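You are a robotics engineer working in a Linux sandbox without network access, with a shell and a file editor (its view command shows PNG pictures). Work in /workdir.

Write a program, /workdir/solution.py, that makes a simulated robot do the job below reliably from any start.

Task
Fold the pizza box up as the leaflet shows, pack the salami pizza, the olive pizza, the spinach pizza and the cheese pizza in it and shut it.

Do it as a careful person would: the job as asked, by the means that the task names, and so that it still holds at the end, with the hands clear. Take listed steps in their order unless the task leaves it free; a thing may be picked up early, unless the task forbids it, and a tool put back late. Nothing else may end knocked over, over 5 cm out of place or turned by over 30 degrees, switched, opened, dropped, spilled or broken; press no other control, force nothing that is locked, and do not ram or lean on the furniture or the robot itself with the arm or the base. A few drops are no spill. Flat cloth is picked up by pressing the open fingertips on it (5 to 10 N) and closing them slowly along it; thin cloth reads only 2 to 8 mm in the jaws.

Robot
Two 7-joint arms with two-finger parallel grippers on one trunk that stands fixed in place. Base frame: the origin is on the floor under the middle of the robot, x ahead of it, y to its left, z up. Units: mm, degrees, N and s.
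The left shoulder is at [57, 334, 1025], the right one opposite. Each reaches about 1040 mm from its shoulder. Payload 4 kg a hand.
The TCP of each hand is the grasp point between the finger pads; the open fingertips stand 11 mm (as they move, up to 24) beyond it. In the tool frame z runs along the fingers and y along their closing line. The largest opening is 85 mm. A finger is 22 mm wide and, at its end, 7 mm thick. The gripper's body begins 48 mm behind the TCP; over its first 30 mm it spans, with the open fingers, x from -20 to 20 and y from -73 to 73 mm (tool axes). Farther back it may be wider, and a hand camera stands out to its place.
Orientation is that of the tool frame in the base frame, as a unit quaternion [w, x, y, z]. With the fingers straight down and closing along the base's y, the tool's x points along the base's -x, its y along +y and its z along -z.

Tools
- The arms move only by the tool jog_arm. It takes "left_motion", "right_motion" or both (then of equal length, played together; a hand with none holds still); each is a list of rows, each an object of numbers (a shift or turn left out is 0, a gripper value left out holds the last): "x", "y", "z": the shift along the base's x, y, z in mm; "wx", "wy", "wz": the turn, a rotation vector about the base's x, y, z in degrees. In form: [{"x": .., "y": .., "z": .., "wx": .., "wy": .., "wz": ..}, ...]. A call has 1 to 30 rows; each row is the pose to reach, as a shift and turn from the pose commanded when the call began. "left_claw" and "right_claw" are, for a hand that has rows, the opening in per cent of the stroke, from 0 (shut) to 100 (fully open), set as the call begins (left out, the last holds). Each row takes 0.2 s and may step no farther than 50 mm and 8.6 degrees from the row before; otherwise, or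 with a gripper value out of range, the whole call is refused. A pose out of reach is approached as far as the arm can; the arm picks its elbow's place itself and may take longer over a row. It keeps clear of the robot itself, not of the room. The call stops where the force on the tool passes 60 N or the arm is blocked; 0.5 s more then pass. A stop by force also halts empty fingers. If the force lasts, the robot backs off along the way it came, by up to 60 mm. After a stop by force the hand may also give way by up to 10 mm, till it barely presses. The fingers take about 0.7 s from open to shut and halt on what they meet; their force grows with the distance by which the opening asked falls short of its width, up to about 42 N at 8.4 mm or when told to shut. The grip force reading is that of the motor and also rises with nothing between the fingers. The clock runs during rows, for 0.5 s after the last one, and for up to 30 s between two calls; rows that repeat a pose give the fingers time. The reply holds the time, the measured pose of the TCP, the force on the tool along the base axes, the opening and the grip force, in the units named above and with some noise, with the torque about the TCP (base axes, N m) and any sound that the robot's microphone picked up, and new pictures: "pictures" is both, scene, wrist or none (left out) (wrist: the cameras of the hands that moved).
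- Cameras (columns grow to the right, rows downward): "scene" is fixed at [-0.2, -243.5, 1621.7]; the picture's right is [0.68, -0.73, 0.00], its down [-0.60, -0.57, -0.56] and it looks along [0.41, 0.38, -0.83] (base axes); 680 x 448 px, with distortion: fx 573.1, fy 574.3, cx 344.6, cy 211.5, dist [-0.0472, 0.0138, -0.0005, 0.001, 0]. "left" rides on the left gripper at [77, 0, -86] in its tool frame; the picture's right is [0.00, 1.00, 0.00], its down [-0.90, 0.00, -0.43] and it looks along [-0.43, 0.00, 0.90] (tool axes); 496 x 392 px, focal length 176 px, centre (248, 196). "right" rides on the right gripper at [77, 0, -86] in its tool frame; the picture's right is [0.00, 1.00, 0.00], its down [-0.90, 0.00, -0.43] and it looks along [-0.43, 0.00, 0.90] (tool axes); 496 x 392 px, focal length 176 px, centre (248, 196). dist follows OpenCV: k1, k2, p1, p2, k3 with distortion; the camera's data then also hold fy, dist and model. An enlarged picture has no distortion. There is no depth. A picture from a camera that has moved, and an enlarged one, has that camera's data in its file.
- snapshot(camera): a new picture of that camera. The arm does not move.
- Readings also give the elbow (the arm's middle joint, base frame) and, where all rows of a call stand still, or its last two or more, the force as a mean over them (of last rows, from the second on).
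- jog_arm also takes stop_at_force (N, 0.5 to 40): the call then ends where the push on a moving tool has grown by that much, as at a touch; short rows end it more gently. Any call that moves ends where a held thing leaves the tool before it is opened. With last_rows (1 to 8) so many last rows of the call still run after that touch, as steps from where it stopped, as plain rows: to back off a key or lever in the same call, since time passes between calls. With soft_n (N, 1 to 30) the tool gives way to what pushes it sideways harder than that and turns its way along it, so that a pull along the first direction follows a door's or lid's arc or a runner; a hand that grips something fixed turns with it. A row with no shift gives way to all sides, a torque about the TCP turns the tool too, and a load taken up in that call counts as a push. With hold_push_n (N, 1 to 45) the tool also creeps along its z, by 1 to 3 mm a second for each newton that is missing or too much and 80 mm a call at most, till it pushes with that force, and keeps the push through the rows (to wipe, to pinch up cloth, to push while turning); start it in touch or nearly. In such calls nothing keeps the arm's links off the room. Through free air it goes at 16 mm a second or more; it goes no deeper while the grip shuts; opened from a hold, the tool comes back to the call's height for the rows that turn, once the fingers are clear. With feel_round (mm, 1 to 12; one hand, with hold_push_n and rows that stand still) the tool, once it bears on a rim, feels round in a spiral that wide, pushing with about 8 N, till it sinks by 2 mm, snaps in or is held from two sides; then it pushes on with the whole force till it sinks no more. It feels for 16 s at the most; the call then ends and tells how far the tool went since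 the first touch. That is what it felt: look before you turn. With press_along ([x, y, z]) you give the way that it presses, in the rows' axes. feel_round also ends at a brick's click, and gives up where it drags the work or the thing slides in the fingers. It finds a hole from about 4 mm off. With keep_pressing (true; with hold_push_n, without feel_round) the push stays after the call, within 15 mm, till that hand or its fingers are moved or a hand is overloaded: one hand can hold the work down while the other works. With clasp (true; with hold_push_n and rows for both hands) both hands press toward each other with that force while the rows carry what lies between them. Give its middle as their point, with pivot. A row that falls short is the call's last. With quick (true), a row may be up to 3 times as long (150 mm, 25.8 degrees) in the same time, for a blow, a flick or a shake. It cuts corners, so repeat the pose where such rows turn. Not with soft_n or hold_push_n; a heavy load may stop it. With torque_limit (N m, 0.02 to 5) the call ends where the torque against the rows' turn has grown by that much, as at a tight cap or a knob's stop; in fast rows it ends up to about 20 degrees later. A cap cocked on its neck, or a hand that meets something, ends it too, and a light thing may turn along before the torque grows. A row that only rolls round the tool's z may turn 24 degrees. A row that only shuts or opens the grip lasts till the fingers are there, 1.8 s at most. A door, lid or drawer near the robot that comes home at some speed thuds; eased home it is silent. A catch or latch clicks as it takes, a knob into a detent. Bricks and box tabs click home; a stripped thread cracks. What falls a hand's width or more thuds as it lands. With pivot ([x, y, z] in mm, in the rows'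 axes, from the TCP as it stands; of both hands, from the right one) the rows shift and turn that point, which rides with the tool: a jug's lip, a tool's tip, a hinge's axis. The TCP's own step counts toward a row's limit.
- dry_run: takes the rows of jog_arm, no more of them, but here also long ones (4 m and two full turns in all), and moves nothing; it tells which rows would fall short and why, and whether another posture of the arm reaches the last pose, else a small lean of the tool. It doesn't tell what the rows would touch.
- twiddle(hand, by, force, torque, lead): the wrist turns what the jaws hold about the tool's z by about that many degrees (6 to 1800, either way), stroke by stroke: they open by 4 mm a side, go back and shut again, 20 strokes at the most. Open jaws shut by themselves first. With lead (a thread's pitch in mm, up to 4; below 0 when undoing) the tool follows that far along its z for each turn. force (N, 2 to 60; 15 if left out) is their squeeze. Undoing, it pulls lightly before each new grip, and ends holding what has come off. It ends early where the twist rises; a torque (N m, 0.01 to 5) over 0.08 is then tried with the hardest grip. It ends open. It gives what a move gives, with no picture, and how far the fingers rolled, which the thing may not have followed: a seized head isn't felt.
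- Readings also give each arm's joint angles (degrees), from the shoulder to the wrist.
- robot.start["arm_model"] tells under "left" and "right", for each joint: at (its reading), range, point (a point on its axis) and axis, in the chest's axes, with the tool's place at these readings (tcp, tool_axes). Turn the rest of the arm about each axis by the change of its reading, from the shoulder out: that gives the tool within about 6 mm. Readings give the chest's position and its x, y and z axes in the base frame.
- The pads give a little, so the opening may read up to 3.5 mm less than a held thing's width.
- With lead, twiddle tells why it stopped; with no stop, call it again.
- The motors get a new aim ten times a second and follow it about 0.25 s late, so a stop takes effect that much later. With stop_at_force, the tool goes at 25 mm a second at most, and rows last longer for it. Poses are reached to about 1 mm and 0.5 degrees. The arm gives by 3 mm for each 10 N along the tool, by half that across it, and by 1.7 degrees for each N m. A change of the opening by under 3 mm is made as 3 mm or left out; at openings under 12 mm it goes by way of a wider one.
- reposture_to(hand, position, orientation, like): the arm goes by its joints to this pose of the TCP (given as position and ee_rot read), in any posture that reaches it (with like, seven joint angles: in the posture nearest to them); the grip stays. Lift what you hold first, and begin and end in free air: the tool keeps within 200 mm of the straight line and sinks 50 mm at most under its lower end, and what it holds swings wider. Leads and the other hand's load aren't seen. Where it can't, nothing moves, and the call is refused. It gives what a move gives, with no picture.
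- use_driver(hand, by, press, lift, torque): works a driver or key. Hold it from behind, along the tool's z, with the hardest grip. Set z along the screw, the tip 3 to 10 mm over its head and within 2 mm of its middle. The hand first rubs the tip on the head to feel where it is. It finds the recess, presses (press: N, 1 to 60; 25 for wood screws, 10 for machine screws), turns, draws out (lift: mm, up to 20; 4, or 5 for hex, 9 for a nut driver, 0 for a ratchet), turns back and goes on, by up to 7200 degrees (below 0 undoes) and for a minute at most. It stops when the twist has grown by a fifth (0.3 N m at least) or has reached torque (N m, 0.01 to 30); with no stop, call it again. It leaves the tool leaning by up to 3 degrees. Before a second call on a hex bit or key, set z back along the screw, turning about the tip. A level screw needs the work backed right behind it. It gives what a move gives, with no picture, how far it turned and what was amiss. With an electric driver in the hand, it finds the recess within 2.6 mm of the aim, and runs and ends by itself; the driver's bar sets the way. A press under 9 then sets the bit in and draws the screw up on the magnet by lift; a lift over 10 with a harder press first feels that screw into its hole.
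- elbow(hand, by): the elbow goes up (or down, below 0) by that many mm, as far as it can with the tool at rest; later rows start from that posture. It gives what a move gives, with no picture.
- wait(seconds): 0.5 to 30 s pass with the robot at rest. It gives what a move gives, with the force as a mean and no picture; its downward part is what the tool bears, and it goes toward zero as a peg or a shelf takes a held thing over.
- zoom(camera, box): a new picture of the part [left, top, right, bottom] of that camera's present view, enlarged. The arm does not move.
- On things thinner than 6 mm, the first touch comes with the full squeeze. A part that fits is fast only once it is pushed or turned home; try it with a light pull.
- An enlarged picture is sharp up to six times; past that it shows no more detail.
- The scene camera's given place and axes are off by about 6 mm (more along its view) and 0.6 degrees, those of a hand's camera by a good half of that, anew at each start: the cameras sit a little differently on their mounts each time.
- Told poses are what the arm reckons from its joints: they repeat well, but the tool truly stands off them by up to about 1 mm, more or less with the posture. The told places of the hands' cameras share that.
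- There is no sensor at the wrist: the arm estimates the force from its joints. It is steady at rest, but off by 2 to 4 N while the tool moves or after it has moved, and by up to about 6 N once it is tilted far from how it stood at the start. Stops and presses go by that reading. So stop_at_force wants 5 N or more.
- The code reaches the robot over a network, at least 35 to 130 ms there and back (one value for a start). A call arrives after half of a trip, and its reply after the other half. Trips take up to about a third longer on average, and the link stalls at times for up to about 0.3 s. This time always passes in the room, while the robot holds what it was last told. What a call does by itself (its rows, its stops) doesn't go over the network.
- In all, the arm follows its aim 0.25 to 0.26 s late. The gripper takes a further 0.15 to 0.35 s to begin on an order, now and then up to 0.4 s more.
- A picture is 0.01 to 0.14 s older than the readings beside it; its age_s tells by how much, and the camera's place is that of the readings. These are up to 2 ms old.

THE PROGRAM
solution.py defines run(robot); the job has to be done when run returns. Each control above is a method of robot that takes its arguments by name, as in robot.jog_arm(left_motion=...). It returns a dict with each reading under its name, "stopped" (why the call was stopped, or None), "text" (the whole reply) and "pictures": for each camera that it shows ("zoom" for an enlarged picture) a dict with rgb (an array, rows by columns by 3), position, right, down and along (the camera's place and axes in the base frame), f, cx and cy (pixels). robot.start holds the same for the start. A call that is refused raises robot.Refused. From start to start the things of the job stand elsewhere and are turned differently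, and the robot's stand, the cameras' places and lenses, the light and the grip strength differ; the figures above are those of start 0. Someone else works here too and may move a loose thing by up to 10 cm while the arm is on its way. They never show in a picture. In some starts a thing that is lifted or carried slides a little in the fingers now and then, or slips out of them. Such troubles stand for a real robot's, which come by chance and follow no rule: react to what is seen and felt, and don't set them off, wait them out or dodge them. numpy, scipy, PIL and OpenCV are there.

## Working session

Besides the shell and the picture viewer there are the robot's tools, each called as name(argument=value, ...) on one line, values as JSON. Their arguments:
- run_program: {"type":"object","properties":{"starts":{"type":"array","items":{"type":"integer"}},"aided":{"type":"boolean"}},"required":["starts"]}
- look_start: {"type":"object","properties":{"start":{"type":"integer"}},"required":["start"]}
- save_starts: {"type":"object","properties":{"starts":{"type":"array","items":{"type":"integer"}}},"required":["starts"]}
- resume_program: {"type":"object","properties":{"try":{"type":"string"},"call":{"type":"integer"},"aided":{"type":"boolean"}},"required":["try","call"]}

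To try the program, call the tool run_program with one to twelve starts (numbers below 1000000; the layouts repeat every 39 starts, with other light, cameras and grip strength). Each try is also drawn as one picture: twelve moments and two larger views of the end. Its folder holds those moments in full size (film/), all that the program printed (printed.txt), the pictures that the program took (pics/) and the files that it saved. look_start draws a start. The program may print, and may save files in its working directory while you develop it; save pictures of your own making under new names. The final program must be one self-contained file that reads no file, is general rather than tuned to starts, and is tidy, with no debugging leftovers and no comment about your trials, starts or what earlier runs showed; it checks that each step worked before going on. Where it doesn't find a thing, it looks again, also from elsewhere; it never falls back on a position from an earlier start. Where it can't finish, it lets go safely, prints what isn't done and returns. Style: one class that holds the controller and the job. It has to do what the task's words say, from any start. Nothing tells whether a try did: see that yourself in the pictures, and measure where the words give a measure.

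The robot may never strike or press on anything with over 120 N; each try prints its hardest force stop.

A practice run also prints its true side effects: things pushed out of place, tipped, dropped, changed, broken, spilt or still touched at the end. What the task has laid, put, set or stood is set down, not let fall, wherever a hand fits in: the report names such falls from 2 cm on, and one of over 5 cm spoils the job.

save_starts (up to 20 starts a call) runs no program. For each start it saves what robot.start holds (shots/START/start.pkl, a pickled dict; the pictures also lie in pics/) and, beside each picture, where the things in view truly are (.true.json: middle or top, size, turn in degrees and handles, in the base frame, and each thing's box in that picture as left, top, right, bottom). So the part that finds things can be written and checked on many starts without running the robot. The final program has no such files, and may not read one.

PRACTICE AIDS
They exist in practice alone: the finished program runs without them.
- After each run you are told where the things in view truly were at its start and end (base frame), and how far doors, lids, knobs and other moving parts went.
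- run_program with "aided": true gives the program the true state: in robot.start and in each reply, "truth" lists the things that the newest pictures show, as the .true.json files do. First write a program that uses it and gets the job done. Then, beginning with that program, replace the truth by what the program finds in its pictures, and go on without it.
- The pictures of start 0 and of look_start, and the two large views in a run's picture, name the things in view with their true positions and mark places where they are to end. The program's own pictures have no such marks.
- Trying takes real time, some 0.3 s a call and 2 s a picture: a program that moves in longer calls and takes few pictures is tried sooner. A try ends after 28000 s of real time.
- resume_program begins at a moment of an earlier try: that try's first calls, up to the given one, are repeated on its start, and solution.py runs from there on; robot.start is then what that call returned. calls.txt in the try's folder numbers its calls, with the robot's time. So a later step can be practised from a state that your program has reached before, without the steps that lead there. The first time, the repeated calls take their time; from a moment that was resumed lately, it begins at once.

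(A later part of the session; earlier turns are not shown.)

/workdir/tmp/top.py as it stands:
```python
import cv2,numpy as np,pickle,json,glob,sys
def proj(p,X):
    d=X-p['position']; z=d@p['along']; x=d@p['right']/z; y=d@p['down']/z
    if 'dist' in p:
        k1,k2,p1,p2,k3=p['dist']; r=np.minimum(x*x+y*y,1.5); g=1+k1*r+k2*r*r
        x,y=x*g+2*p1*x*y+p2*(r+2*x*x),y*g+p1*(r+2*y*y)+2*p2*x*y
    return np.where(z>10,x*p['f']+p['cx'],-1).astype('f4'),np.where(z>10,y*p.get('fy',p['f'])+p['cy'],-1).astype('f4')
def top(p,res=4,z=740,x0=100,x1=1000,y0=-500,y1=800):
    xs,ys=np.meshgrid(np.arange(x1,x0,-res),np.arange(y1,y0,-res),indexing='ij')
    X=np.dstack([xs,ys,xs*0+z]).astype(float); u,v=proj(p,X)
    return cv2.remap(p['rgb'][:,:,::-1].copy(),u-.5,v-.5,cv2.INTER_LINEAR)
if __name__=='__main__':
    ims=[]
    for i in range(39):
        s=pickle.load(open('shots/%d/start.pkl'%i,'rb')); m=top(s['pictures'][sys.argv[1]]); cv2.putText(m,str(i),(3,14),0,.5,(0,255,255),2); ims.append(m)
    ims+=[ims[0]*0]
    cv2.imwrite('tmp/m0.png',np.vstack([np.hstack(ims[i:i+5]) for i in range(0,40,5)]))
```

run_program(starts=[9,35,7,30], aided=true)

```text
start 9: the program ran to its end; ended at 203 s after 102 calls; force stops 0; side effects: pizza box lid is still touched; pizza box left back ear is still touched; picture: runs/039_start9/film.png
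truly, at the start (base frame, mm): pizza box middle [477.0, 306.0, 741.0], turned -10.0 degrees; salami pizza middle [442.0, -78.0, 760.0], turned -99.0 degrees; pizza box inside top [477.0, 308.0, 743.0], turned -10.0 degrees; olive pizza middle [451.0, 6.0, 760.0], turned -97.0 degrees; spinach pizza middle [556.0, -90.0, 760.0], turned -95.0 degrees; cheese pizza middle [564.0, -6.0, 760.0], turned -93.0 degrees; pizza box back wall middle [498.0, 425.0, 741.0], turned to -0.0 degrees (shut 90.0, open 0.0); pizza box right side middle [591.0, 286.0, 741.0], turned to 0.0 degrees (shut 90.0, open 0.0); pizza box right back ear middle [611.0, 405.0, 741.0], turned to 0.0 degrees (shut 90.0, open 0.0); pizza box left side middle [363.0, 326.0, 741.0], turned to 0.0 degrees (shut 90.0, open 0.0); pizza box left back ear middle [384.0, 444.0, 741.0], turned to 0.0 degrees (shut 90.0, open 0.0); pizza box front wall middle [456.0, 187.0, 741.0], turned to -0.0 degrees (shut 90.0, open 0.0); leaflet middle [793.0, 305.0, 873.0], turned -86.0 degrees; pizza box right front ear middle [570.0, 166.0, 741.0], turned to -0.0 degrees (shut 90.0, open 0.0); pizza box lid middle [517.0, 539.0, 741.0], turned to 0.0 degrees (shut 90.0, open 0.0); pizza box wall top middle [452.0, 160.0, 741.0], turned to -0.0 degrees (shut 90.0, open 0.0)
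truly, at the end (base frame, mm): pizza box middle [494.0, 334.0, 742.0], turned -2.0 degrees; salami pizza middle [442.0, -78.0, 760.0], turned -99.0 degrees; pizza box inside top [494.0, 336.0, 743.0], turned -2.0 degrees; olive pizza middle [451.0, 6.0, 760.0], turned -97.0 degrees; spinach pizza middle [556.0, -90.0, 760.0], turned -95.0 degrees; cheese pizza middle [564.0, -6.0, 760.0], turned -93.0 degrees; pizza box lid middle [501.0, 570.0, 741.0], turned to 0.0 degrees (shut 90.0, open 0.0); pizza box left back ear middle [414.0, 456.0, 764.0], turned to 10.2 degrees (shut 90.0, open 0.0); pizza box right lid wing middle [607.0, 570.0, 742.0], turned to 0.1 degrees (shut 90.0, open 0.0); pizza box left lid wing middle [395.0, 577.0, 742.0], turned to 0.1 degrees (shut 90.0, open 0.0); pizza box back wall middle [497.0, 455.0, 741.0], turned to 0.2 degrees (shut 90.0, open 0.0); pizza box lid flap middle [504.0, 681.0, 741.0], turned to 0.1 degrees (shut 90.0, open 0.0); pizza box left side middle [406.0, 337.0, 766.0], turned to 97.8 degrees (shut 90.0, open 0.0); pizza box right back ear middle [565.0, 424.0, 769.0], turned to 92.6 degrees (shut 90.0, open 0.0); pizza box right side middle [589.0, 331.0, 766.0], turned to 81.9 degrees (shut 90.0, open 0.0); pizza box left front ear middle [396.0, 215.0, 767.0], turned to -12.5 degrees (shut 90.0, open 0.0)
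truly, parts that move: pizza box back wall turns from 90 (shut) to 0 (open) degrees: -0 at the start, -0 to 0.4 on the way, 0.2 at the end; pizza box right side turns from 90 (shut) to 0 (open) degrees: 0 at the start, 0 to 141.4 on the way, 81.9 at the end; pizza box right back ear turns from 90 (shut) to 0 (open) degrees: 0 at the start, -14.3 to 172 on the way, 92.6 at the end; pizza box left side turns from 90 (shut) to 0 (open) degrees: 0 at the start, 0 to 146.5 on the way, 97.8 at the end; pizza box left back ear turns from 90 (shut) to 0 (open) degrees: 0 at the start, -27.9 to 10.4 on the way, 10.2 at the end; pizza box front wall turns from 90 (shut) to 0 (open) degrees: -0 at the start, -0 to 0.1 on the way, 0.1 at the end; pizza box right front ear turns from 90 (shut) to 0 (open) degrees: -0 at the start, -14.4 to 0.2 on the way, 0.2 at the end; pizza box lid turns from 90 (shut) to 0 (open) degrees: 0 at the start, 0 to 0 on the way, 0 at the end
RuntimeError: a stance was out of reach

start 35: the program ran to its end; ended at 296 s after 136 calls; force stops 0; side effects: pizza box is still touched; picture: runs/039_start35/film.png
truly, at the start (base frame, mm): pizza box middle [373.0, 263.0, 741.0], turned -18.0 degrees; salami pizza middle [372.0, -69.0, 760.0], turned -100.0 degrees; pizza box inside top [374.0, 265.0, 743.0], turned -18.0 degrees; olive pizza middle [381.0, 15.0, 760.0], turned -98.0 degrees; spinach pizza middle [485.0, -82.0, 760.0], turned -96.0 degrees; cheese pizza middle [495.0, 2.0, 760.0], turned -94.0 degrees; green shaker lid middle [670.0, 0.0, 820.0], turned -90.0 degrees; oregano shaker middle [670.0, 0.0, 776.0], turned -90.0 degrees; serving board middle [433.0, -33.0, 745.0], turned -97.0 degrees;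 pizza box back wall middle [411.0, 378.0, 741.0], turned to -0.0 degrees (shut 90.0, open 0.0); pizza box right back ear middle [520.0, 341.0, 741.0], turned to 0.0 degrees (shut 90.0, open 0.0); pizza box right front ear middle [445.0, 111.0, 741.0], turned to -0.0 degrees (shut 90.0, open 0.0); pizza box right side middle [483.0, 227.0, 741.0], turned to 0.0 degrees (shut 90.0, open 0.0); pizza box left back ear middle [301.0, 413.0, 741.0], turned to 0.0 degrees (shut 90.0, open 0.0); pizza box lid middle [447.0, 488.0, 741.0], turned to 0.0 degrees (shut 90.0, open 0.0); pizza box left side middle [263.0, 299.0, 741.0], turned to 0.0 degrees (shut 90.0, open 0.0)
truly, at the end (base frame, mm): pizza box middle [398.0, 351.0, 741.0], turned -1.0 degrees; salami pizza middle [372.0, -69.0, 760.0], turned -100.0 degrees; pizza box inside top [398.0, 352.0, 743.0], turned -1.0 degrees; olive pizza middle [381.0, 15.0, 760.0], turned -98.0 degrees; spinach pizza middle [485.0, -82.0, 760.0], turned -96.0 degrees; cheese pizza middle [495.0, 2.0, 760.0], turned -94.0 degrees; pizza box left side middle [305.0, 353.0, 766.0], turned to 85.0 degrees (shut 90.0, open 0.0); pizza box front wall middle [395.0, 230.0, 742.0], turned to 0.0 degrees (shut 90.0, open 0.0); pizza box right side middle [512.0, 348.0, 752.0], turned to 26.0 degrees (shut 90.0, open 0.0); pizza box wall top middle [395.0, 203.0, 742.0], turned to -0.0 degrees (shut 90.0, open 0.0); pizza box left front ear middle [298.0, 231.0, 765.0], turned to -6.6 degrees (shut 90.0, open 0.0); pizza box right back ear middle [514.0, 468.0, 752.0], turned to 0.1 degrees (shut 90.0, open 0.0); pizza box inner wall middle [394.0, 176.0, 742.0], turned to -0.0 degrees (shut 90.0, open 0.0); pizza box back wall middle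 [401.0, 472.0, 741.0], turned to 0.0 degrees (shut 90.0, open 0.0); pizza box right front ear middle [508.0, 225.0, 752.0], turned to 0.0 degrees (shut 90.0, open 0.0); pizza box left back ear middle [305.0, 473.0, 765.0], turned to -6.6 degrees (shut 90.0, open 0.0)
truly, parts that move: pizza box back wall turns from 90 (shut) to 0 (open) degrees: -0 at the start, -0 to -0 on the way, 0 at the end; pizza box right back ear turns from 90 (shut) to 0 (open) degrees: 0 at the start, 0 to 0.1 on the way, 0.1 at the end; pizza box right front ear turns from 90 (shut) to 0 (open) degrees: -0 at the start, -0 to -0 on the way, 0 at the end; pizza box right side turns from 90 (shut) to 0 (open) degrees: 0 at the start, 0 to 57.7 on the way, 26 at the end; pizza box left back ear turns from 90 (shut) to 0 (open) degrees: 0 at the start, -19.4 to 0 on the way, -6.6 at the end; pizza box lid turns from 90 (shut) to 0 (open) degrees: 0 at the start, 0 to 0 on the way, 0 at the end; pizza box left side turns from 90 (shut) to 0 (open) degrees: 0 at the start, 0 to 143 on the way, 85 at the end; pizza box right lid wing turns from 90 (shut) to 0 (open) degrees: 0 at the start, 0 to 0.1 on the way, 0.1 at the end
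RuntimeError: the far side would not stand

start 7: the program ran to its end; ended at 299 s after 124 calls; force stops 0; side effects: pizza box is still touched; picture: runs/039_start7/film.png
truly, at the start (base frame, mm): pizza box middle [351.0, 155.0, 741.0], turned 4.0 degrees; salami pizza middle [333.0, -238.0, 760.0], turned -86.0 degrees; pizza box inside top [351.0, 156.0, 743.0], turned 4.0 degrees; olive pizza middle [323.0, -154.0, 760.0], turned -84.0 degrees; spinach pizza middle [447.0, -224.0, 760.0], turned -82.0 degrees; cheese pizza middle [437.0, -141.0, 760.0], turned -80.0 degrees; pizza box front wall middle [359.0, 34.0, 741.0], turned to -0.0 degrees (shut 90.0, open 0.0); pizza box wall top middle [361.0, 7.0, 741.0], turned to -0.0 degrees (shut 90.0, open 0.0); pizza box inner wall middle [363.0, -20.0, 741.0], turned to 0.0 degrees (shut 90.0, open 0.0); pizza box right front ear middle [475.0, 40.0, 741.0], turned to -0.0 degrees (shut 90.0, open 0.0); pizza box left front ear middle [244.0, 25.0, 741.0], turned to -0.0 degrees (shut 90.0, open 0.0); green shaker lid middle [620.0, -150.0, 820.0], turned -90.0 degrees; pizza box right side middle [466.0, 163.0, 741.0], turned to 0.0 degrees (shut 90.0, open 0.0); pizza box left side middle [236.0, 147.0, 741.0], turned to 0.0 degrees (shut 90.0, open 0.0); oregano shaker middle [620.0, -150.0, 776.0], turned -90.0 degrees; serving board middle [385.0, -189.0, 745.0], turned -83.0 degrees
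truly, at the end (base frame, mm): pizza box middle [355.0, 184.0, 741.0], turned 0.0 degrees; salami pizza middle [333.0, -238.0, 760.0], turned -86.0 degrees; pizza box inside top [355.0, 186.0, 743.0], turned 0.0 degrees; olive pizza middle [323.0, -154.0, 760.0], turned -84.0 degrees; spinach pizza middle [447.0, -224.0, 760.0], turned -82.0 degrees; cheese pizza middle [437.0, -141.0, 760.0], turned -80.0 degrees; pizza box left side middle [261.0, 184.0, 766.0], turned to 85.9 degrees (shut 90.0, open 0.0); pizza box front wall middle [355.0, 64.0, 742.0], turned to 0.0 degrees (shut 90.0, open 0.0); pizza box right side middle [470.0, 185.0, 742.0], turned to 0.0 degrees (shut 90.0, open 0.0); pizza box right back ear middle [469.0, 305.0, 742.0], turned to 0.0 degrees (shut 90.0, open 0.0); pizza box wall top middle [356.0, 36.0, 742.0], turned to -0.0 degrees (shut 90.0, open 0.0); pizza box left front ear middle [258.0, 62.0, 765.0], turned to -9.1 degrees (shut 90.0, open 0.0); pizza box back wall middle [354.0, 305.0, 742.0], turned to 0.0 degrees (shut 90.0, open 0.0); pizza box inner wall middle [356.0, 9.0, 742.0], turned to -0.0 degrees (shut 90.0, open 0.0); pizza box right front ear middle [471.0, 63.0, 742.0], turned to 0.0 degrees (shut 90.0, open 0.0); pizza box left back ear middle [256.0, 303.0, 765.0], turned to -9.1 degrees (shut 90.0, open 0.0)
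truly, parts that move: pizza box front wall turns from 90 (shut) to 0 (open) degrees: -0 at the start, -0 to 0.1 on the way, 0 at the end; pizza box wall top turns from 90 (shut) to 0 (open) degrees: -0 at the start, -0 to -0 on the way, -0 at the end; pizza box inner wall turns from 90 (shut) to 0 (open) degrees: 0 at the start, 0 to 0 on the way, -0 at the end; pizza box right front ear turns from 90 (shut) to 0 (open) degrees: -0 at the start, -0 to -0 on the way, 0 at the end; pizza box left front ear turns from 90 (shut) to 0 (open) degrees: -0 at the start, -23.2 to -0 on the way, -9.1 at the end; pizza box right side turns from 90 (shut) to 0 (open) degrees: 0 at the start, 0 to 0 on the way, 0 at the end; pizza box left side turns from 90 (shut) to 0 (open) degrees: 0 at the start, 0 to 144.4 on the way, 85.9 at the end; pizza box back wall turns from 90 (shut) to 0 (open) degrees: -0 at the start, -0 to -0 on the way, 0 at the end
RuntimeError: the far side would not stand

start 30: the program ran to its end; ended at 336 s after 194 calls; force stops 0; side effects: none; picture: runs/039_start30/film.png
truly, at the start (base frame, mm): pizza box middle [510.0, 59.0, 741.0], turned 5.0 degrees; salami pizza middle [515.0, -274.0, 760.0], turned -91.0 degrees; pizza box inside top [510.0, 61.0, 743.0], turned 5.0 degrees; olive pizza middle [511.0, -191.0, 760.0], turned -89.0 degrees; spinach pizza middle [629.0, -270.0, 760.0], turned -87.0 degrees; cheese pizza middle [625.0, -186.0, 760.0], turned -85.0 degrees; pizza box right side middle [626.0, 69.0, 741.0], turned to 0.0 degrees (shut 90.0, open 0.0); pizza box back wall middle [500.0, 180.0, 741.0], turned to -0.0 degrees (shut 90.0, open 0.0); pizza box right back ear middle [615.0, 189.0,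 741.0], turned to 0.0 degrees (shut 90.0, open 0.0); pizza box front wall middle [521.0, -61.0, 741.0], turned to -0.0 degrees (shut 90.0, open 0.0); pizza box left side middle [395.0, 49.0, 741.0], turned to 0.0 degrees (shut 90.0, open 0.0); pizza box right front ear middle [636.0, -53.0, 741.0], turned to -0.0 degrees (shut 90.0, open 0.0); pizza box wall top middle [523.0, -88.0, 741.0], turned to -0.0 degrees (shut 90.0, open 0.0); pizza box left back ear middle [385.0, 169.0, 741.0], turned to 0.0 degrees (shut 90.0, open 0.0); leaflet middle [796.0, 136.0, 873.0], turned -84.0 degrees; pizza box inner wall middle [526.0, -115.0, 741.0], turned to 0.0 degrees (shut 90.0, open 0.0)
truly, at the end (base frame, mm): pizza box middle [523.0, 128.0, 742.0], turned 4.0 degrees; salami pizza middle [515.0, -274.0, 760.0], turned -91.0 degrees; pizza box inside top [523.0, 130.0, 743.0], turned 4.0 degrees; olive pizza middle [511.0, -191.0, 760.0], turned -89.0 degrees; spinach pizza middle [629.0, -270.0, 760.0], turned -87.0 degrees; cheese pizza middle [625.0, -186.0, 760.0], turned -85.0 degrees; pizza box wall top middle [530.0, 35.0, 790.0], turned to 89.1 degrees (shut 90.0, open 0.0); pizza box inner wall middle [529.0, 39.0, 766.0], turned to 90.1 degrees (shut 90.0, open 0.0); pizza box front wall middle [530.0, 32.0, 766.0], turned to 89.4 degrees (shut 90.0, open 0.0); pizza box left front ear middle [467.0, 30.0, 766.0], turned to 89.6 degrees (shut 90.0, open 0.0); pizza box right front ear middle [592.0, 40.0, 766.0], turned to 89.6 degrees (shut 90.0, open 0.0); pizza box lid middle [506.0, 364.0, 741.0], turned to 0.0 degrees (shut 90.0, open 0.0); pizza box left side middle [431.0, 122.0, 766.0], turned to 89.2 degrees (shut 90.0, open 0.0); pizza box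 right side middle [614.0, 135.0, 766.0], turned to 89.2 degrees (shut 90.0, open 0.0); pizza box lid flap middle [498.0, 475.0, 742.0], turned to 0.1 degrees (shut 90.0, open 0.0); pizza box left lid wing middle [400.0, 359.0, 742.0], turned to 0.2 degrees (shut 90.0, open 0.0)
truly, parts that move: pizza box right side turns from 90 (shut) to 0 (open) degrees: 0 at the start, 0 to 141.6 on the way, 89.2 at the end; pizza box back wall turns from 90 (shut) to 0 (open) degrees: -0 at the start, -7.3 to -0 on the way, -0 at the end; pizza box right back ear turns from 90 (shut) to 0 (open) degrees: 0 at the start, -14.7 to 172 on the way, 92.9 at the end; pizza box front wall turns from 90 (shut) to 0 (open) degrees: -0 at the start, -0 to 90.7 on the way, 89.4 at the end; pizza box left side turns from 90 (shut) to 0 (open) degrees: 0 at the start, 0 to 146.4 on the way, 89.2 at the end; pizza box right front ear turns from 90 (shut) to 0 (open) degrees: -0 at the start, -14.7 to 172 on the way, 89.6 at the end; pizza box wall top turns from 90 (shut) to 0 (open) degrees: -0 at the start, -0 to 90.6 on the way, 89.1 at the end; pizza box left back ear turns from 90 (shut) to 0 (open) degrees: 0 at the start, -27.9 to 17.4 on the way, 2.4 at the end
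```

```bash
cd /workdir; cat > dev/lg.sh <<'E'
#!/bin/bash
# lg.sh RUN_startN from to
awk -v a=$2 -v b=$3 '{ if (match($0,/^#[0-9]+/)) n=substr($0,2,RLENGTH-1)+0; if (n>=a && n<=b) print }' /workdir/runs/$1/log.txt | sed -E 's/ +/ /g; s/\[ /[/g; s/ \]/]/g' | cut -c1-${4:-200}
E
chmod +x dev/lg.sh; dev/lg.sh 039_start7 22 90
```

```text
#22 54s slide L [-6. 238.9 7.8 269.8 -1.1 -30.7] F[-10.3 0.5 19.2] o21.1 g5 R [8.9 10.1 7.8 -90.2 1.6 30.9] F[6.5 -5.1 15.1] o21.1 g4 
 T: pizza box [350, 178, 741] y1.0 t0
#23 55s lift_off L [13.7 246.1 28.8 265.7 -2.2 -30.] F[-1.1 -1.6 -1.2] o19.7 g0 R [-2.4 15.4 24. -94. 2.5 30.2] F[-0.7 -0.9 -1.5] o19.7 g0 stopped in row 3 (left hand): LEFT
 T: pizza box [347, 178, 742] y1.0 t0
#24 56s lift_off L [13.4 246. 137.8 265.7 -2.2 -30.] F[-1.2 -0.5 1.7] o19.7 g0 R [-3.1 16.6 138.4 -94. 2.3 30.2] F[1.1 0.3 -1.4] o19.7 g0 
 E#26 L [0.86] [347.2 178.6 740. 1.1] err [0.2 0.6 0. 0.1] 
#27 60s hold L [7.7 15.4 115.4 270. -0.1 -30.] F[-1.5 -0.1 1.3] o19.7 g0 R [-136.6 -35. 110.1 -90.2 -0.1 14.9] F[0.9 -1.6 -0.8] o19.7 g0 
 E#29 L [1.0] [346.5 177.7 740. 1.1] err [-0.5 -0.3 0. 0.1] 
#30 62s hold L [8.7 15.5 65.1 270.1 -0.2 -30.1] F[-1.3 -1.1 1.1] o19.7 g0 
#31 65s hold L [7.8 15.5 8.6 270.1 -0.1 -30.] F[-1.8 -0.2 2.3] o19.7 g0 stopped in row 14 (left hand): touch
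#32 67s hold L [7.8 15. 8. 269.9 0.3 -30.4] F[-1.5 -0.3 42.2] o20.4 g3 
 E#34 R [0.99] [near side 9] [347.1 178. 740. 1.] err [0.1 0. 0. 0.] near side 9(0)
#35 70s lift_edge R [-115.4 -23.4 80.5 -89.9 5.5 15.1] F[-0.1 0.8 0.1] o59.5 g0 
#36 71s lift_edge R [-115. -23.2 4.4 -89.9 5.5 15.1] F[-0.9 -0.2 0.2] o59.5 g0 
#37 72s lift_edge R [-115.8 -23.4 1.4 -89.9 5.5 15.1] F[0. 0.3 0.5] o59.5 g0 stopped in row 6 (right hand): touch
#38 75s lift_edge R [-107.7 -22.6 0.1 -89.5 4.1 14.9] F[-16.4 -0.9 4.5] o61.9 g8 
#39 78s lift_edge R [-80.6 -23.2 34.7 -89.9 5.4 15.2] F[-0.4 0.9 -1.3] o59.5 g0 
 T: pizza box [350, 179, 741] y2.0 t0
#40 79s lift_edge R [-110.4 -23.1 84.4 -89.9 5.4 15.2] F[-0.4 0.8 -1.2] o59.5 g0 
#41 80s hold R [-125.3 -36.1 107.8 -90.6 1.5 14.9] F[-0.2 0. 0.] o59.5 g0 
 E#43 R [0.99] [near side 8] [349.6 178.6 740. 1.6] err [-0.4 -0.4 0. -0.4] near side 8(0)
#44 82s lift_edge R [-115.8 -23.3 81. -90.2 5.4 15.] F[-0.1 0.6 0.8] o59.5 g0 
#45 84s lift_edge R [-114.7 -23.3 5.7 -90.2 5.4 15.1] F[-0.6 0.3 1.1] o59.5 g0 
#46 86s lift_edge R [-115.6 -23.6 1.4 -90.1 5.2 15.] F[0.4 -0.2 0.7] o59.5 g0 stopped in row 10 (right hand): touch
#47 88s lift_edge R [-107.5 -22.6 -0.1 -89.8 4.1 14.9] F[-13.9 -1.2 5.3] o61.9 g8 
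#48 92s lift_edge R [-91.3 -22.9 35.3 -89.8 4.2 14.8] F[-13.5 -2.3 4.5] o61.7 g8 
 T: Nside=48
#49 93s lift_edge R [-111.9 -22.5 84. -90.2 5.4 15.1] F[0. 0.3 -1.6] o59.5 g0 
 T: Nside=20
#50 95s hold R [-125.9 -35.5 107.8 -90.3 1.2 15.1] F[1.5 1.5 -0.1] o59.5 g0 
 E#52 R [0.99] [near side 22] [349.7 178.9 740. 1.8] err [-0.3 -0.1 0. -0.2] near side 22(20)
#53 97s bend_over R [-153.9 -35.1 80.4 -89.8 0.2 15.1] F[1.5 0.5 0.3] o0.0 g27 
#54 101s bend_over R [-72.1 -35.4 27.9 -89.7 -0.3 15.] F[-6.9 -1.4 3.1] o0.0 g26 
 T: Nside=136 Nfront_ear=-2 Nback_ear=-2
#55 103s bend_over R [-69. -35.3 24.3 -89.7 0.1 15.] F[-6.6 -3.5 11.8] o0.0 g27 
 T: Nside=142 Nfront_ear=-16 Nback_ear=-16
 T: Nside=144 Nfront_ear=-23 Nback_ear=-23
#57 117s bend_over R [-128. -35.1 79.2 -90.3 -0. 15.1] F[-0.4 -0.2 -2.2] o0.0 g27 
 T: Nside=86 Nfront_ear=-9 Nback_ear=-9
#58 118s hold R [-64. -34.3 104.3 -90.3 -0.3 15.2] F[-1.5 0.9 -1.4] o0.0 g27 
 E#60 R [0.89] [near side 87] [350.2 178.2 740. 1.7] err [0.2 -0.8 0. -0.3] near front ear 0(-9), near back ear 0(-9)
#61 120s let_go L [2.8 15.4 40.7 269.3 -0.3 -30.] F[-0.2 -0.9 1.1] o19.7 g0 stopped in row 3 (left hand): LEFT
#62 122s let_go L [3.9 15.3 123.2 269.2 0.2 -30.4] F[-1.1 -1.3 -0.3] o19.7 g0 
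#64 125s hold L [137. 35.3 109.7 269.8 -0.2 -14.7] F[-1.1 -1.3 0.6] o19.7 g0 R [-9.6 -15.4 115.1 -90.1 -0.3 29.9] F[0. 0.4 -0.7] o19.9 g0 
 E#66 R [0.92] [349.2 179.5 740. 1.7] err [0.2 0.5 0. -0.3] near front ear 0(-9), near back ear 0(-9)
#67 128s hold R [-7.2 -15. 66.4 -90. 0.5 30.2] F[0.8 -0.5 -0.9] o19.9 g0 
#68 131s hold R [-6.1 -15.3 8.4 -90. 0.4 30.1] F[0.5 0.1 2.1] o19.9 g1 stopped in row 14 (right hand): touch
#69 133s hold R [-5.4 -14.6 7.7 -89.6 0.1 30.7] F[-8.9 -11.6 41.] o21.6 g6 
 E#71 L [0.65, 0.65, 0.65, 0.65] [far side 16] [350.3 180.4 740. 1.6] err [0.3 0.4 0. -0.4] far side 16(0), near front ear 0(-9), near back ear 0(-9)
#72 137s bend_over L [155.1 34.9 79.6 270. -0. -15.1] F[-0.3 -0.4 1.2] o0.0 g29 
#73 141s bend_over L [68.3 35.1 27.3 270. -0. -15.1] F[0.1 -1.6 1.3] o0.0 g29 
#74 143s bend_over L [67.5 35.4 5.7 270. -0. -15.1] F[-0.8 -1.2 2.7] o0.0 g26 
#76 157s bend_over L [129.9 34.8 84.8 270. 0.2 -15.] F[-0.1 -1. -0.1] o0.0 g29 
#77 158s hold L [66.6 34.7 110. 270. 0.3 -15.] F[-0. -0.2 -0.9] o0.0 g28 
 E#79 L [0.83] [far side 44] [351.2 180.7 740. 1.6] err [1.2 -0.3 0. -0.4] far side 44(0), near front ear 0(-9), near back ear 0(-9)
#80 161s bend_over L [154.6 34.5 79.9 270. 0.1 -15.] F[-0.6 -2. 0.8] o0.0 g29 
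#81 164s bend_over L [66.1 34.8 26.1 270. 0.2 -15.] F[0.2 -2.4 0.5] o0.0 g29 
#82 166s bend_over L [66.1 34.1 5.3 269.8 0.2 -15.] F[-3. -2. 17.6] o0.0 g26 
#84 180s bend_over L [128.8 35.2 78.6 270.2 -0.3 -14.9] F[0. 0. 0.3] o0.0 g29 
#85 181s hold L [66.2 35.4 103.7 270.2 -0. -15.] F[-0.8 -0.6 1.] o0.0 g29 
 E#87 L [0.81] [far side 48] [352.9 181.4 740. 1.5] err [1.9 -0.6 0. 0.5] far side 48(0), near front ear 0(-9), near back ear 0(-9)
#88 184s bend_over L [154.7 34.9 80.8 270.1 -0. -15.1] F[-0.6 -0.3 0.2] o0.0 g29 
#89 188s bend_over L [64.8 34.8 24.8 270.1 0.1 -15.2] F[-0.8 -0.6 -0.6] o0.0 g28 
#90 190s bend_over L [64.5 34.8 5.2 270.1 0.1 -15.] F[-4.6 -0.9 18.7] o0.0 g26 
```

```bash
cd /workdir && for d in 35 9 30; do echo == $d; grep -E "E#" runs/039_start$d/log.txt | sed -E 's/ +/ /g; s/\[ /[/g; s/ \]/]/g; s/, (near|far) (front|back) ear 0\(-?[0-9]+\)//g' | cut -c1-190 | tail -n +3; done
```

```text
== 35
 E#26 L [0.96] [383.7 338.7 740.8 -4.7] err [-1.3 -0.3 0.8 -0.7] 
 E#36 L [0.94] [388.8 339. 740.8 -2.4] err [-1.2 0. 0.8 -0.4] 
 E#39 L [0.94] [389.3 338.2 740.8 -2.5] err [-0.7 -0.8 0.8 -0.5] 
 E#44 R [0.99] [near side 9] [389.7 338.5 740.8 -2.5] err [-0.3 -0.5 0.8 -0.5] near side 9(0)
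 E#53 R [0.97] [near side 10] [393.5 339.5 740.8 -1.5] err [0.5 -0.5 0.8 -0.5] near side 10(0)
 E#62 R [0.98] [near side 25] [394. 339.9 740.8 -1.3] err [-0. -0.1 0.8 -0.3] near side 25(22)
 E#70 R [0.93] [near side 86] [394.2 339.4 740.8 -1.5] err [0.2 -0.6 0.8 -0.5] near front ear 0(-7)
 E#76 R [0.93] [392.2 340.7 740.8 -1.4] err [0.2 -0.3 0.8 -0.4] near front ear 0(-7)
 E#81 L [0.73] [far side 13] [396. 345.9 740.8 -1.3] err [-0. -0.1 0.8 -0.3] far side 13(0)
 E#89 L [0.86] [far side 47] [397.1 346.8 740.8 -1.6] err [0.1 -1.2 0.8 -0.6] far side 47(0)
 E#97 L [0.87] [far side 47] [398.2 347.6 740.8 -1.7] err [1.2 -0.4 0.8 -0.7] far side 47(0)
 E#105 L [0.87] [far side 47] [398.5 348.1 740.8 -1.9] err [0.5 -0.9 0.8 0.1] far side 47(0)
 E#113 L [0.85] [far side 48] [399.4 348.7 740.8 -2.] err [1.4 -0.3 0.8 -0.] far side 48(0)
 E#121 L [0.93] [far side 0] [399. 349.7 740.8 -1.9] err [0. -0.3 0.8 0.1] near front ear 0(-7)
 E#130 L [0.8] [far side 11] [399. 350.5 740.8 -1.9] err [-0. 0.5 0.8 0.1] far side 11(5)
== 9
 E#26 L [0.93] [488.2 331.1 739.7 -1.8] err [1.2 0.1 -0.3 0.2] 
 E#29 L [1.0] [487.5 330.1 739.7 -1.8] err [0.5 -0.9 -0.3 0.2] 
 E#34 R [1.0] [near side 7] [487.7 329.3 739.7 -2.] err [0.7 -1.7 -0.3 0.] near side 7(0)
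 E#43 R [0.96] [near side 21] [490.8 330.2 739.7 -1.6] err [0.8 -1.8 -0.3 -0.6] 
 E#51 R [0.85] [near side 88] [491.5 330.1 739.7 -1.7] err [0.5 -1.9 -0.3 0.3] near front ear 0(-12)
 E#57 R [0.94] [489.7 331.1 739.7 -1.7] err [0.7 -0.9 -0.3 0.3] near front ear 0(-12)
 E#62 L [0.78] [far side 8] [494.4 337.6 739.7 -1.6] err [0.4 0.6 -0.3 0.4] far side 8(0)
 E#71 L [0.76] [far side 25] [495.2 339.2 739.7 -1.4] err [1.2 0.2 -0.3 -0.4] far side 25(22)
 E#79 L [0.8] [far side 85] [495.9 338. 739.7 -1.5] err [0.9 -1. -0.3 0.5] near front ear 0(-12)
 E#82 L [0.86] [far back ear -1] [496.2 338.2 739.7 -1.2] err [1.2 -0.8 -0.3 0.8] near front ear 0(-12)
 E#89 L [0.89] [far back ear 95] [496.3 338.5 739.7 -1.4] err [1.3 -1.5 -0.3 0.6] far side 85(82)
 E#95 L [0.79] [494.7 334. 739.7 -1.6] err [0.7 0. -0.3 0.4] far side 85(82), far back ear 95(93)
 E#100 R [0.88] [near back ear 12] [494.1 332.4 739.7 -1.8] err [0.1 -1.6 -0.3 0.2] far side 85(82), near back ear 12(-13), far back ear 95(93)
== 30
 E#26 L [1.0] [502.6 130.2 739.9 1.2] err [0.6 0.2 -0.1 0.2] 
 E#36 L [1.0] [499.3 130.2 739.9 0.8] err [0.3 0.2 -0.1 -0.2] 
 E#39 L [0.99] [499. 128.8 739.9 0.8] err [-0. -1.2 -0.1 -0.2] 
 E#44 R [0.99] [near side 8] [499.6 128.8 739.9 0.7] err [0.6 -1.2 -0.1 -0.3] near side 8(0)
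 E#53 R [1.0] [near side 7] [504.8 128.9 739.9 1.6] err [0.8 -1.1 -0.1 -0.4] near side 7(0)
 E#62 R [1.0] [near side 7] [507.1 129. 739.9 2.1] err [0.1 -1. -0.1 0.1] near side 7(0)
 E#71 R [0.96] [near side 21] [507.8 128.4 739.9 2.1] err [0.8 -1.6 -0.1 0.1] 
 E#79 R [0.91] [near side 87] [507.7 127.6 739.9 2.1] err [0.7 -2.4 -0.1 0.1] near front ear 0(-13)
 E#85 R [0.95] [503.8 129.5 739.9 2.] err [0.8 -0.5 -0.1 0.] near front ear 0(-13)
 E#90 L [0.88] [far side 4] [504.9 132.6 739.9 1.9] err [-0.1 0.6 -0.1 -0.1] far side 4(0)
 E#99 L [0.88] [far side 26] [505. 133.8 739.9 2.2] err [0. 0.8 -0.1 0.2] far side 26(23)
 E#107 L [0.82] [far side 85] [505.6 132.2 739.9 2.1] err [-0.4 -1.8 -0.1 0.1] near front ear 0(-13)
 E#110 L [0.86] [far back ear -1] [506.1 133.3 739.9 2.2] err [0.1 -0.7 -0.1 0.2] near front ear 0(-13)
 E#117 L [0.87] [far back ear 95] [505.5 133.1 739.9 2.] err [-0.5 -0.9 -0.1 0.] near front ear 0(-13)
 E#123 L [0.89] [505.9 132.7 739.9 2.1] err [-0.1 -0.3 -0.1 0.1] near front ear 0(-13)
 E#128 R [0.96] [near back ear 17] [506.6 131.6 739.9 2.1] err [0.6 -1.4 -0.1 0.1] near front ear 0(-13), near back ear 17(-13)
 E#135 R [0.82] [near back ear 95] [521. 127.6 739.9 4.7] err [-0. -0.4 -0.1 -0.3] near front ear 0(-13), near back ear 95(2)
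 E#138 R [0.93] [near front ear 0] [521.5 127.1 739.9 4.8] err [0.5 -0.9 -0.1 -0.2] near front ear 0(-13), near back ear 95(2)
 E#145 R [0.93] [near front ear 95] [521.3 127.2 739.9 4.8] err [0.3 -1.8 -0.1 -0.2] near side 87(84), near back ear 95(2)
 E#148 R [0.84] [far front ear 0] [520.3 127.4 739.9 4.7] err [-0.7 -1.6 -0.1 -0.3] near side 87(84), near back ear 95(2)
 E#155 R [0.84] [far front ear 95] [520.4 127.5 739.9 4.7] err [-0.6 -1.5 -0.1 -0.3] near side 87(84), far side 85(83), near back ear 95(2)
 E#161 L [0.84] [519.5 130.3 739.9 5.] err [-0.5 -0.7 -0.1 0.] near side 87(84), far side 85(83), near back ear 95(2)
 E#166 R [1.0] [inner wall 4] [519.8 130.3 739.9 4.9] err [-0.2 0.3 -0.1 -0.1] near side 87(84), far side 85(83), near back ear 95(2), inner wall 4(0)
 E#175 R [0.99] [inner wall 37] [520.6 129.9 739.9 4.8] err [-0.4 -0.1 -0.1 -0.2] near side 87(84), far side 85(83), near back ear 95(2), wall top 0(2), inner wall 37(32)
 E#194 R [0.94] [front wall 90] [523. 128.2 739.9 4.3] err [-0. 0.2 -0.1 0.3] near back ear 95(2), far back ear 95(93)
```

```bash
cd /workdir && cat tmp/v1.py | head -60; grep -E "lift_edge" -A1 runs/039_start*/log.txt | grep -B1 -E "T: .*(side|wall)" | grep lift_edge | sed -E 's/ +/ /g' | cut -c1-150 | head -30
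```

```text
import pickle,json,glob,time,sys
src=''.join(open('/workdir/src/%s.py'%n).read() for n in ('a_head','b_motion','c_vision'))
exec(src)
np.set_printoptions(precision=1,suppress=True,linewidth=200)
class Rb: pass
def overlay(j,v,e):
    im=np.clip(v['colour']*200,0,255).astype(np.uint8)[:,:,::-1].copy(); im[~v['free']]//=2; im[~v['free'],0]+=60
    k=np.dstack([(v['kind']<0)*255,(v['kind']<0)*255,np.abs(v['kind'])*255]).astype(np.uint8)
    c,p,n=j.contour(v,e); c2,p2,n2,_=j.find_edges(v,e,3)
    for q in p: im[int(q[1]+.5),int(q[0]+.5)]=(0,0,255)
    for q in p2: im[int(q[1]+.5),int(q[0]+.5)]=(0,255,0)
    return np.hstack([im,k])
if __name__=='__main__':
  ims=[]
  for i in range(39):
    r=Rb(); r.start=pickle.load(open(f'/workdir/shots/{i}/start.pkl','rb')); j=PizzaBoxJob(r)
    T={}
    for f in glob.glob(f'/workdir/shots/{i}/pics/*.true.json'):
        for t in json.load(open(f))['things']: T[t['name']]=t
    t0=time.time()
    vs=[j.make_view(h,r.start['pictures'][h]) for h in ['left']]
    t1=time.time()
    e=j.estimate.copy(); e[:4]=440,180,740,0
    sp=np.zeros(len(e)); sp[:4]=30,30,10,10
    c=j.search(vs,e,180,30); t2=time.time()
    res=max((j.fit(vs,q,sp) for q in c),key=lambda x:x[2])
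    b=T['pizza box']
    print(i,res[0][:4]-[*b['centre'][:2],740,b['yaw']],res[1][:4],round(res[2],2),'%.1f %.1f %.1f'%(t1-t0,t2-t1,time.time()-t2))
    if i in (6,7,11,18,27,35): ims.append(overlay(j,vs[0],res[0]))
  cv2.imwrite('/workdir/tmp/a.png',np.vstack([np.hstack(ims[i:i+2]) for i in (0,2,4)]))
runs/039_start30/log.txt:#67 113s lift_edge R [-91.1 -23.5 35.1 -89.7 4.3 14.7] F[-11. -0.5 6.4] o62.8 g8 
runs/039_start30/log.txt:#68 115s lift_edge R [-111.8 -23.6 83.9 -89.9 5.6 15. ] F[-0.1 0. -1.6] o60.8 g0 
runs/039_start30/log.txt:#94 164s lift_edge L [108. 24.5 0.8 270.1 -3.8 -15.1] F[17.3 -3.5 0.6] o62.4 g9 
runs/039_start30/log.txt:#95 168s lift_edge L [ 89.3 24.9 37.9 270.3 -4. -15. ] F[ 9.5 -2.2 2.6] o61.6 g6 
runs/039_start30/log.txt:#96 169s lift_edge L [111.4 23. 84. 269.9 -5.4 -14.9] F[ 0.7 -2. -1.5] o60.1 g0 
runs/039_start30/log.txt:#171 296s lift_edge R [ 1.1 -127.9 43.3 -0.3 -0. 4.8] F[-0. -2.5 5.4] o60.8 g4 
runs/039_start30/log.txt:#172 298s lift_edge R [ -0.1 -169.2 90.5 -0.2 -0.1 5.5] F[ 2. -0.6 -0.8] o59.5 g0 
runs/039_start35/log.txt:#58 107s lift_edge R [-89.9 -22.3 35.6 -89.5 4. 14.9] F[-10.8 -2. 7.1] o62.1 g7 
runs/039_start35/log.txt:#59 109s lift_edge R [-107. -23.3 82.6 -90. 5.5 15. ] F[ 1.1 -1.7 0.7] o60.0 g0 
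runs/039_start35/log.txt:#126 281s lift_edge L [ 85.4 23.7 35. 270.1 -5.6 -14.7] F[1.5 1.2 0. ] o60.0 g0 
runs/039_start35/log.txt:#134 291s lift_edge L [107.8 23.7 1.4 269.7 -3.7 -15. ] F[15.8 -0.2 0.7] o62.1 g8 
runs/039_start35/log.txt:#135 295s lift_edge L [ 86.9 24.3 36.8 269.7 -4. -15. ] F[8.9 1.2 4. ] o61.2 g5 
runs/039_start35/log.txt:#136 296s lift_edge L [110.6 24.1 84. 269.8 -5.1 -15. ] F[ 0.9 -0.7 -0.8] o60.0 g0 
runs/039_start7/log.txt:#48 92s lift_edge R [-91.3 -22.9 35.3 -89.8 4.2 14.8] F[-13.5 -2.3 4.5] o61.7 g8 
runs/039_start7/log.txt:#49 93s lift_edge R [-111.9 -22.5 84. -90.2 5.4 15.1] F[ 0. 0.3 -1.6] o59.5 g0 
runs/039_start9/log.txt:#39 88s lift_edge R [-88.9 -22.3 35.1 -89.4 3.9 14.9] F[-13.1 -5.8 5.4] o62.0 g7 
runs/039_start9/log.txt:#40 90s lift_edge R [-107.3 -23.2 82.1 -89.8 5.3 15. ] F[ 0.8 0.1 -0.5] o59.5 g0 
runs/039_start9/log.txt:#67 142s lift_edge L [ 88.6 24.5 37.4 269.7 -4. -14.9] F[10.4 -0.6 2.6] o61.7 g6 
runs/039_start9/log.txt:#68 144s lift_edge L [111.1 24. 83.2 269.9 -5.4 -14.8] F[ 1.2 -0.7 -2.8] o60.1 g0 
```

```bash
cd /workdir && dev/lg.sh 039_start30 110 135 170 | grep -v E#; echo; dev/lg.sh 039_start9 96 110 400 | grep -v E# | head -8;  dev/lg.sh 039_start30 139 142 170
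```

```text
#111 200s tuck_ear L [141.6 114.6 72. 269.9 0.1 -9.9] F[-0.2 -1.1 -0.5] o41.6 g0 
#112 203s tuck_ear L [90.4 77.6 13.6 269.8 0.2 -9.8] F[0.1 -0.2 -0.6] o41.6 g0 
 T: Fback_ear=139
#113 206s tuck_ear L [89.7 77.4 16.9 270.2 0.5 -9.9] F[2.5 -3. -0.4] o6.8 g2 
 T: Fback_ear=172 Fside=91
#114 208s tuck_ear L [88.6 89. 74.9 270.1 0.1 -9.7] F[-0.9 -1.5 -2.] o17.6 g0 
 T: Fback_ear=95 Fside=84
#115 208s hold L [59.9 85.1 109.5 270.1 0.1 -9.7] F[-0.1 -1.9 -2.5] o17.6 g0 
 T: Fback_ear=93
#118 211s let_go R [-6.3 -19.1 36.7 -89.9 -0.1 30.3] F[0.5 0.6 -0.4] o19.2 g0 stopped in row 3 (right hand): LEFT
#119 212s let_go R [-6.2 -17.4 123.1 -89.6 -0.1 30.9] F[0.6 2.1 -0.3] o19.2 g0 
#121 216s hold L [0.4 214. 115.4 270. -0. -30.] F[0. -1.6 -1.3] o20.4 g0 R [-59.6 83.8 110.3 -90. 0.2 25.1] F[1.7 1.2 -0.4] o19.2 g0 
#124 219s hold L [-0.5 216.2 66.2 270. -0.1 -30.] F[-0.6 -0.9 -1.7] o20.4 g0 
#125 222s hold L [-0.6 216.8 8.8 269.9 -0.1 -30.] F[-0.2 -0.8 1.2] o20.4 g0 stopped in row 14 (left hand): touch
#126 225s hold L [1.5 216.5 7.3 269.8 0.1 -30.4] F[-6.2 -0.1 39.9] o21.6 g5 
#129 228s tuck_ear R [-141.6 89.8 71.9 -90. 0.2 25.1] F[1.2 1.2 -0.4] o42.4 g0 
#130 232s tuck_ear R [-96.1 105.7 20.3 -88.1 -0.1 25.7] F[-2.6 20.4 4.1] o42.8 g0 
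 T: pizza box [520, 129, 744] y5.0 t1 lid=6 Nback_ear=17 Nside=116 back_wall=-7
#131 234s tuck_ear R [-89.7 90.1 14.8 -89.9 -0.1 24.9] F[-1.7 0.5 0.1] o6.0 g0 
 T: pizza box [521, 128, 742] y5.0 t0 lid=0 Nback_ear=3 Nside=111 back_wall=-0
#132 236s tuck_ear R [-88.4 63.3 73.7 -89.9 -0.1 25.1] F[3. -0.2 -0.9] o17.6 g0 
 T: Nside=88
#133 237s hold R [-60.1 86.6 108.7 -89.9 -0.2 24.8] F[1.3 1.5 0.3] o17.6 g0 

#96 192s hold L [-0.3 215.6 65.9 270.2 -0.1 -30.3] F[1.9 1.6 -1.3] o18.3 g0 
#97 195s hold L [-0.1 216.2 8.7 270.2 -0.1 -30.3] F[-0.3 -0.3 -0.2] o18.3 g0 stopped in row 14 (left hand): touch
#98 197s hold L [0.6 216.2 7.5 269.9 -0.3 -30.5] F[-9.7 -4.2 42.2] o20.5 g6 
#101 200s tuck_ear R [-140.2 88.5 71.6 -89.8 -0. 24.9] F[2.1 -0.5 0.6] o41.9 g0 
#102 202s tuck_ear R [-119.8 139. 12.9 -89.9 0.2 25.2] F[0. -1.3 0.6] o41.9 g0 right hand out of reach, approached as far as the arm can: row 7 (row 7: joint 4 at its end (1 is at the shoulder); short by 4.0 mm and 0.0 degrees)
 T: Nback_ear=10 Nside=98
Traceback (most recent call last):
 File "solution.py", line 880, in run
#139 244s tuck_ear R [-141.3 -118.8 72.2 -90.2 0.1 15.2] F[1.1 1.2 0.3] o42.0 g0 
#140 248s tuck_ear R [-89.5 -77.3 13.5 -90.3 -0. 15.2] F[1.4 0.8 -0.2] o42.0 g1 
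 T: Nfront_ear=136 Nside=85
#141 250s tuck_ear R [-90.2 -77.1 15.4 -89.8 -0.4 15.1] F[-2.2 0.9 -0.6] o6.8 g2 
 T: Nfront_ear=172 Nside=92
#142 252s tuck_ear R [-88.6 -94. 74.9 -90.3 -0. 15.2] F[1.1 0.1 0.9] o18.5 g0 
 T: Nfront_ear=95 Nside=84
```

```bash
cd /workdir && grep -h "ear2(s" runs/03[2-6]_start18/solution.py | grep -v "^def" | sort | uniq -c; grep -h "truly, at the start" -r runs/036_start18/*.txt | cut -c1-200 | head -2; cat tmp/lay3.py | head -30
```

```text
      1     ear2(s,'right',-1,1,-90,10,frm=50)
      1     ear2(s,'right',-1,1,-90,10,frm=50,dwell=2)
      1     ear2(s,'right',1,1,-90,10,frm=50)
      1     ear2(s,'right',1,1,-90,10,frm=50,dwell=2)
import sys; sys.path.insert(0,'tmp')
from top import *
out={}
for i in range(39):
    s=pickle.load(open('shots/%d/start.pkl'%i,'rb'))
    T={}
    for f in glob.glob(f'shots/{i}/pics/*.true.json'):
        for t in json.load(open(f))['things']: T[t['name']]=t
    b=T['pizza box']; bo=T.get('serving board'); lf=T.get('leaflet'); sh=T.get('green shaker lid') or T.get('green shaker')
    P=np.array([t['centre'][:2] for n,t in T.items() if n.endswith(' pizza')]); pc=P.mean(0)
    ne=[];le=[]
    for c in ('left','right','scene'):
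        p=s['pictures'][c]; m=top(p,res=2,x0=60,x1=760,y0=-500,y1=800).astype(float)[::-1,::-1]
        seen=m.sum(2)>0; B=m[...,0]; w=np.percentile(B[seen],85); tb=(B>.62*w)
        xs=np.arange(760,60,-2)[::-1]; ys=np.arange(800,-500,-2)[::-1]
        sel=(ys>pc[1]-90)&(ys<b['centre'][1]+330)
        fr=tb[:,sel].sum(1)/np.maximum(seen[:,sel].sum(1),1); n=seen[:,sel].sum(1)
        d=np.where(n[:-4]>40,fr[4:]-fr[:-4],0); d[xs[:-4]>b['centre'][0]-100]=0; k=d.argmax()
        if d[k]>.4: ne.append(int(xs[k+2]))
        sel=(xs>b['centre'][0]-100)&(xs<b['centre'][0]+250)
        fr=tb[sel].sum(0)/np.maximum(seen[sel].sum(0),1); n=seen[sel].sum(0)
        d=np.where(n[4:]>40,fr[:-4]-fr[4:],0); d[ys[:-4]<b['centre'][1]+300]=0; k=d.argmax()
        if d[k]>.35: le.append(int(ys[k+2]))
    print(i,'box',b['centre'][:2],b['yaw'],'board',pc.round(),'near',ne,'left',le,'leaf',lf and lf['centre'][:2],lf and lf['yaw'],'shaker',sh and sh['centre'][:2])
```

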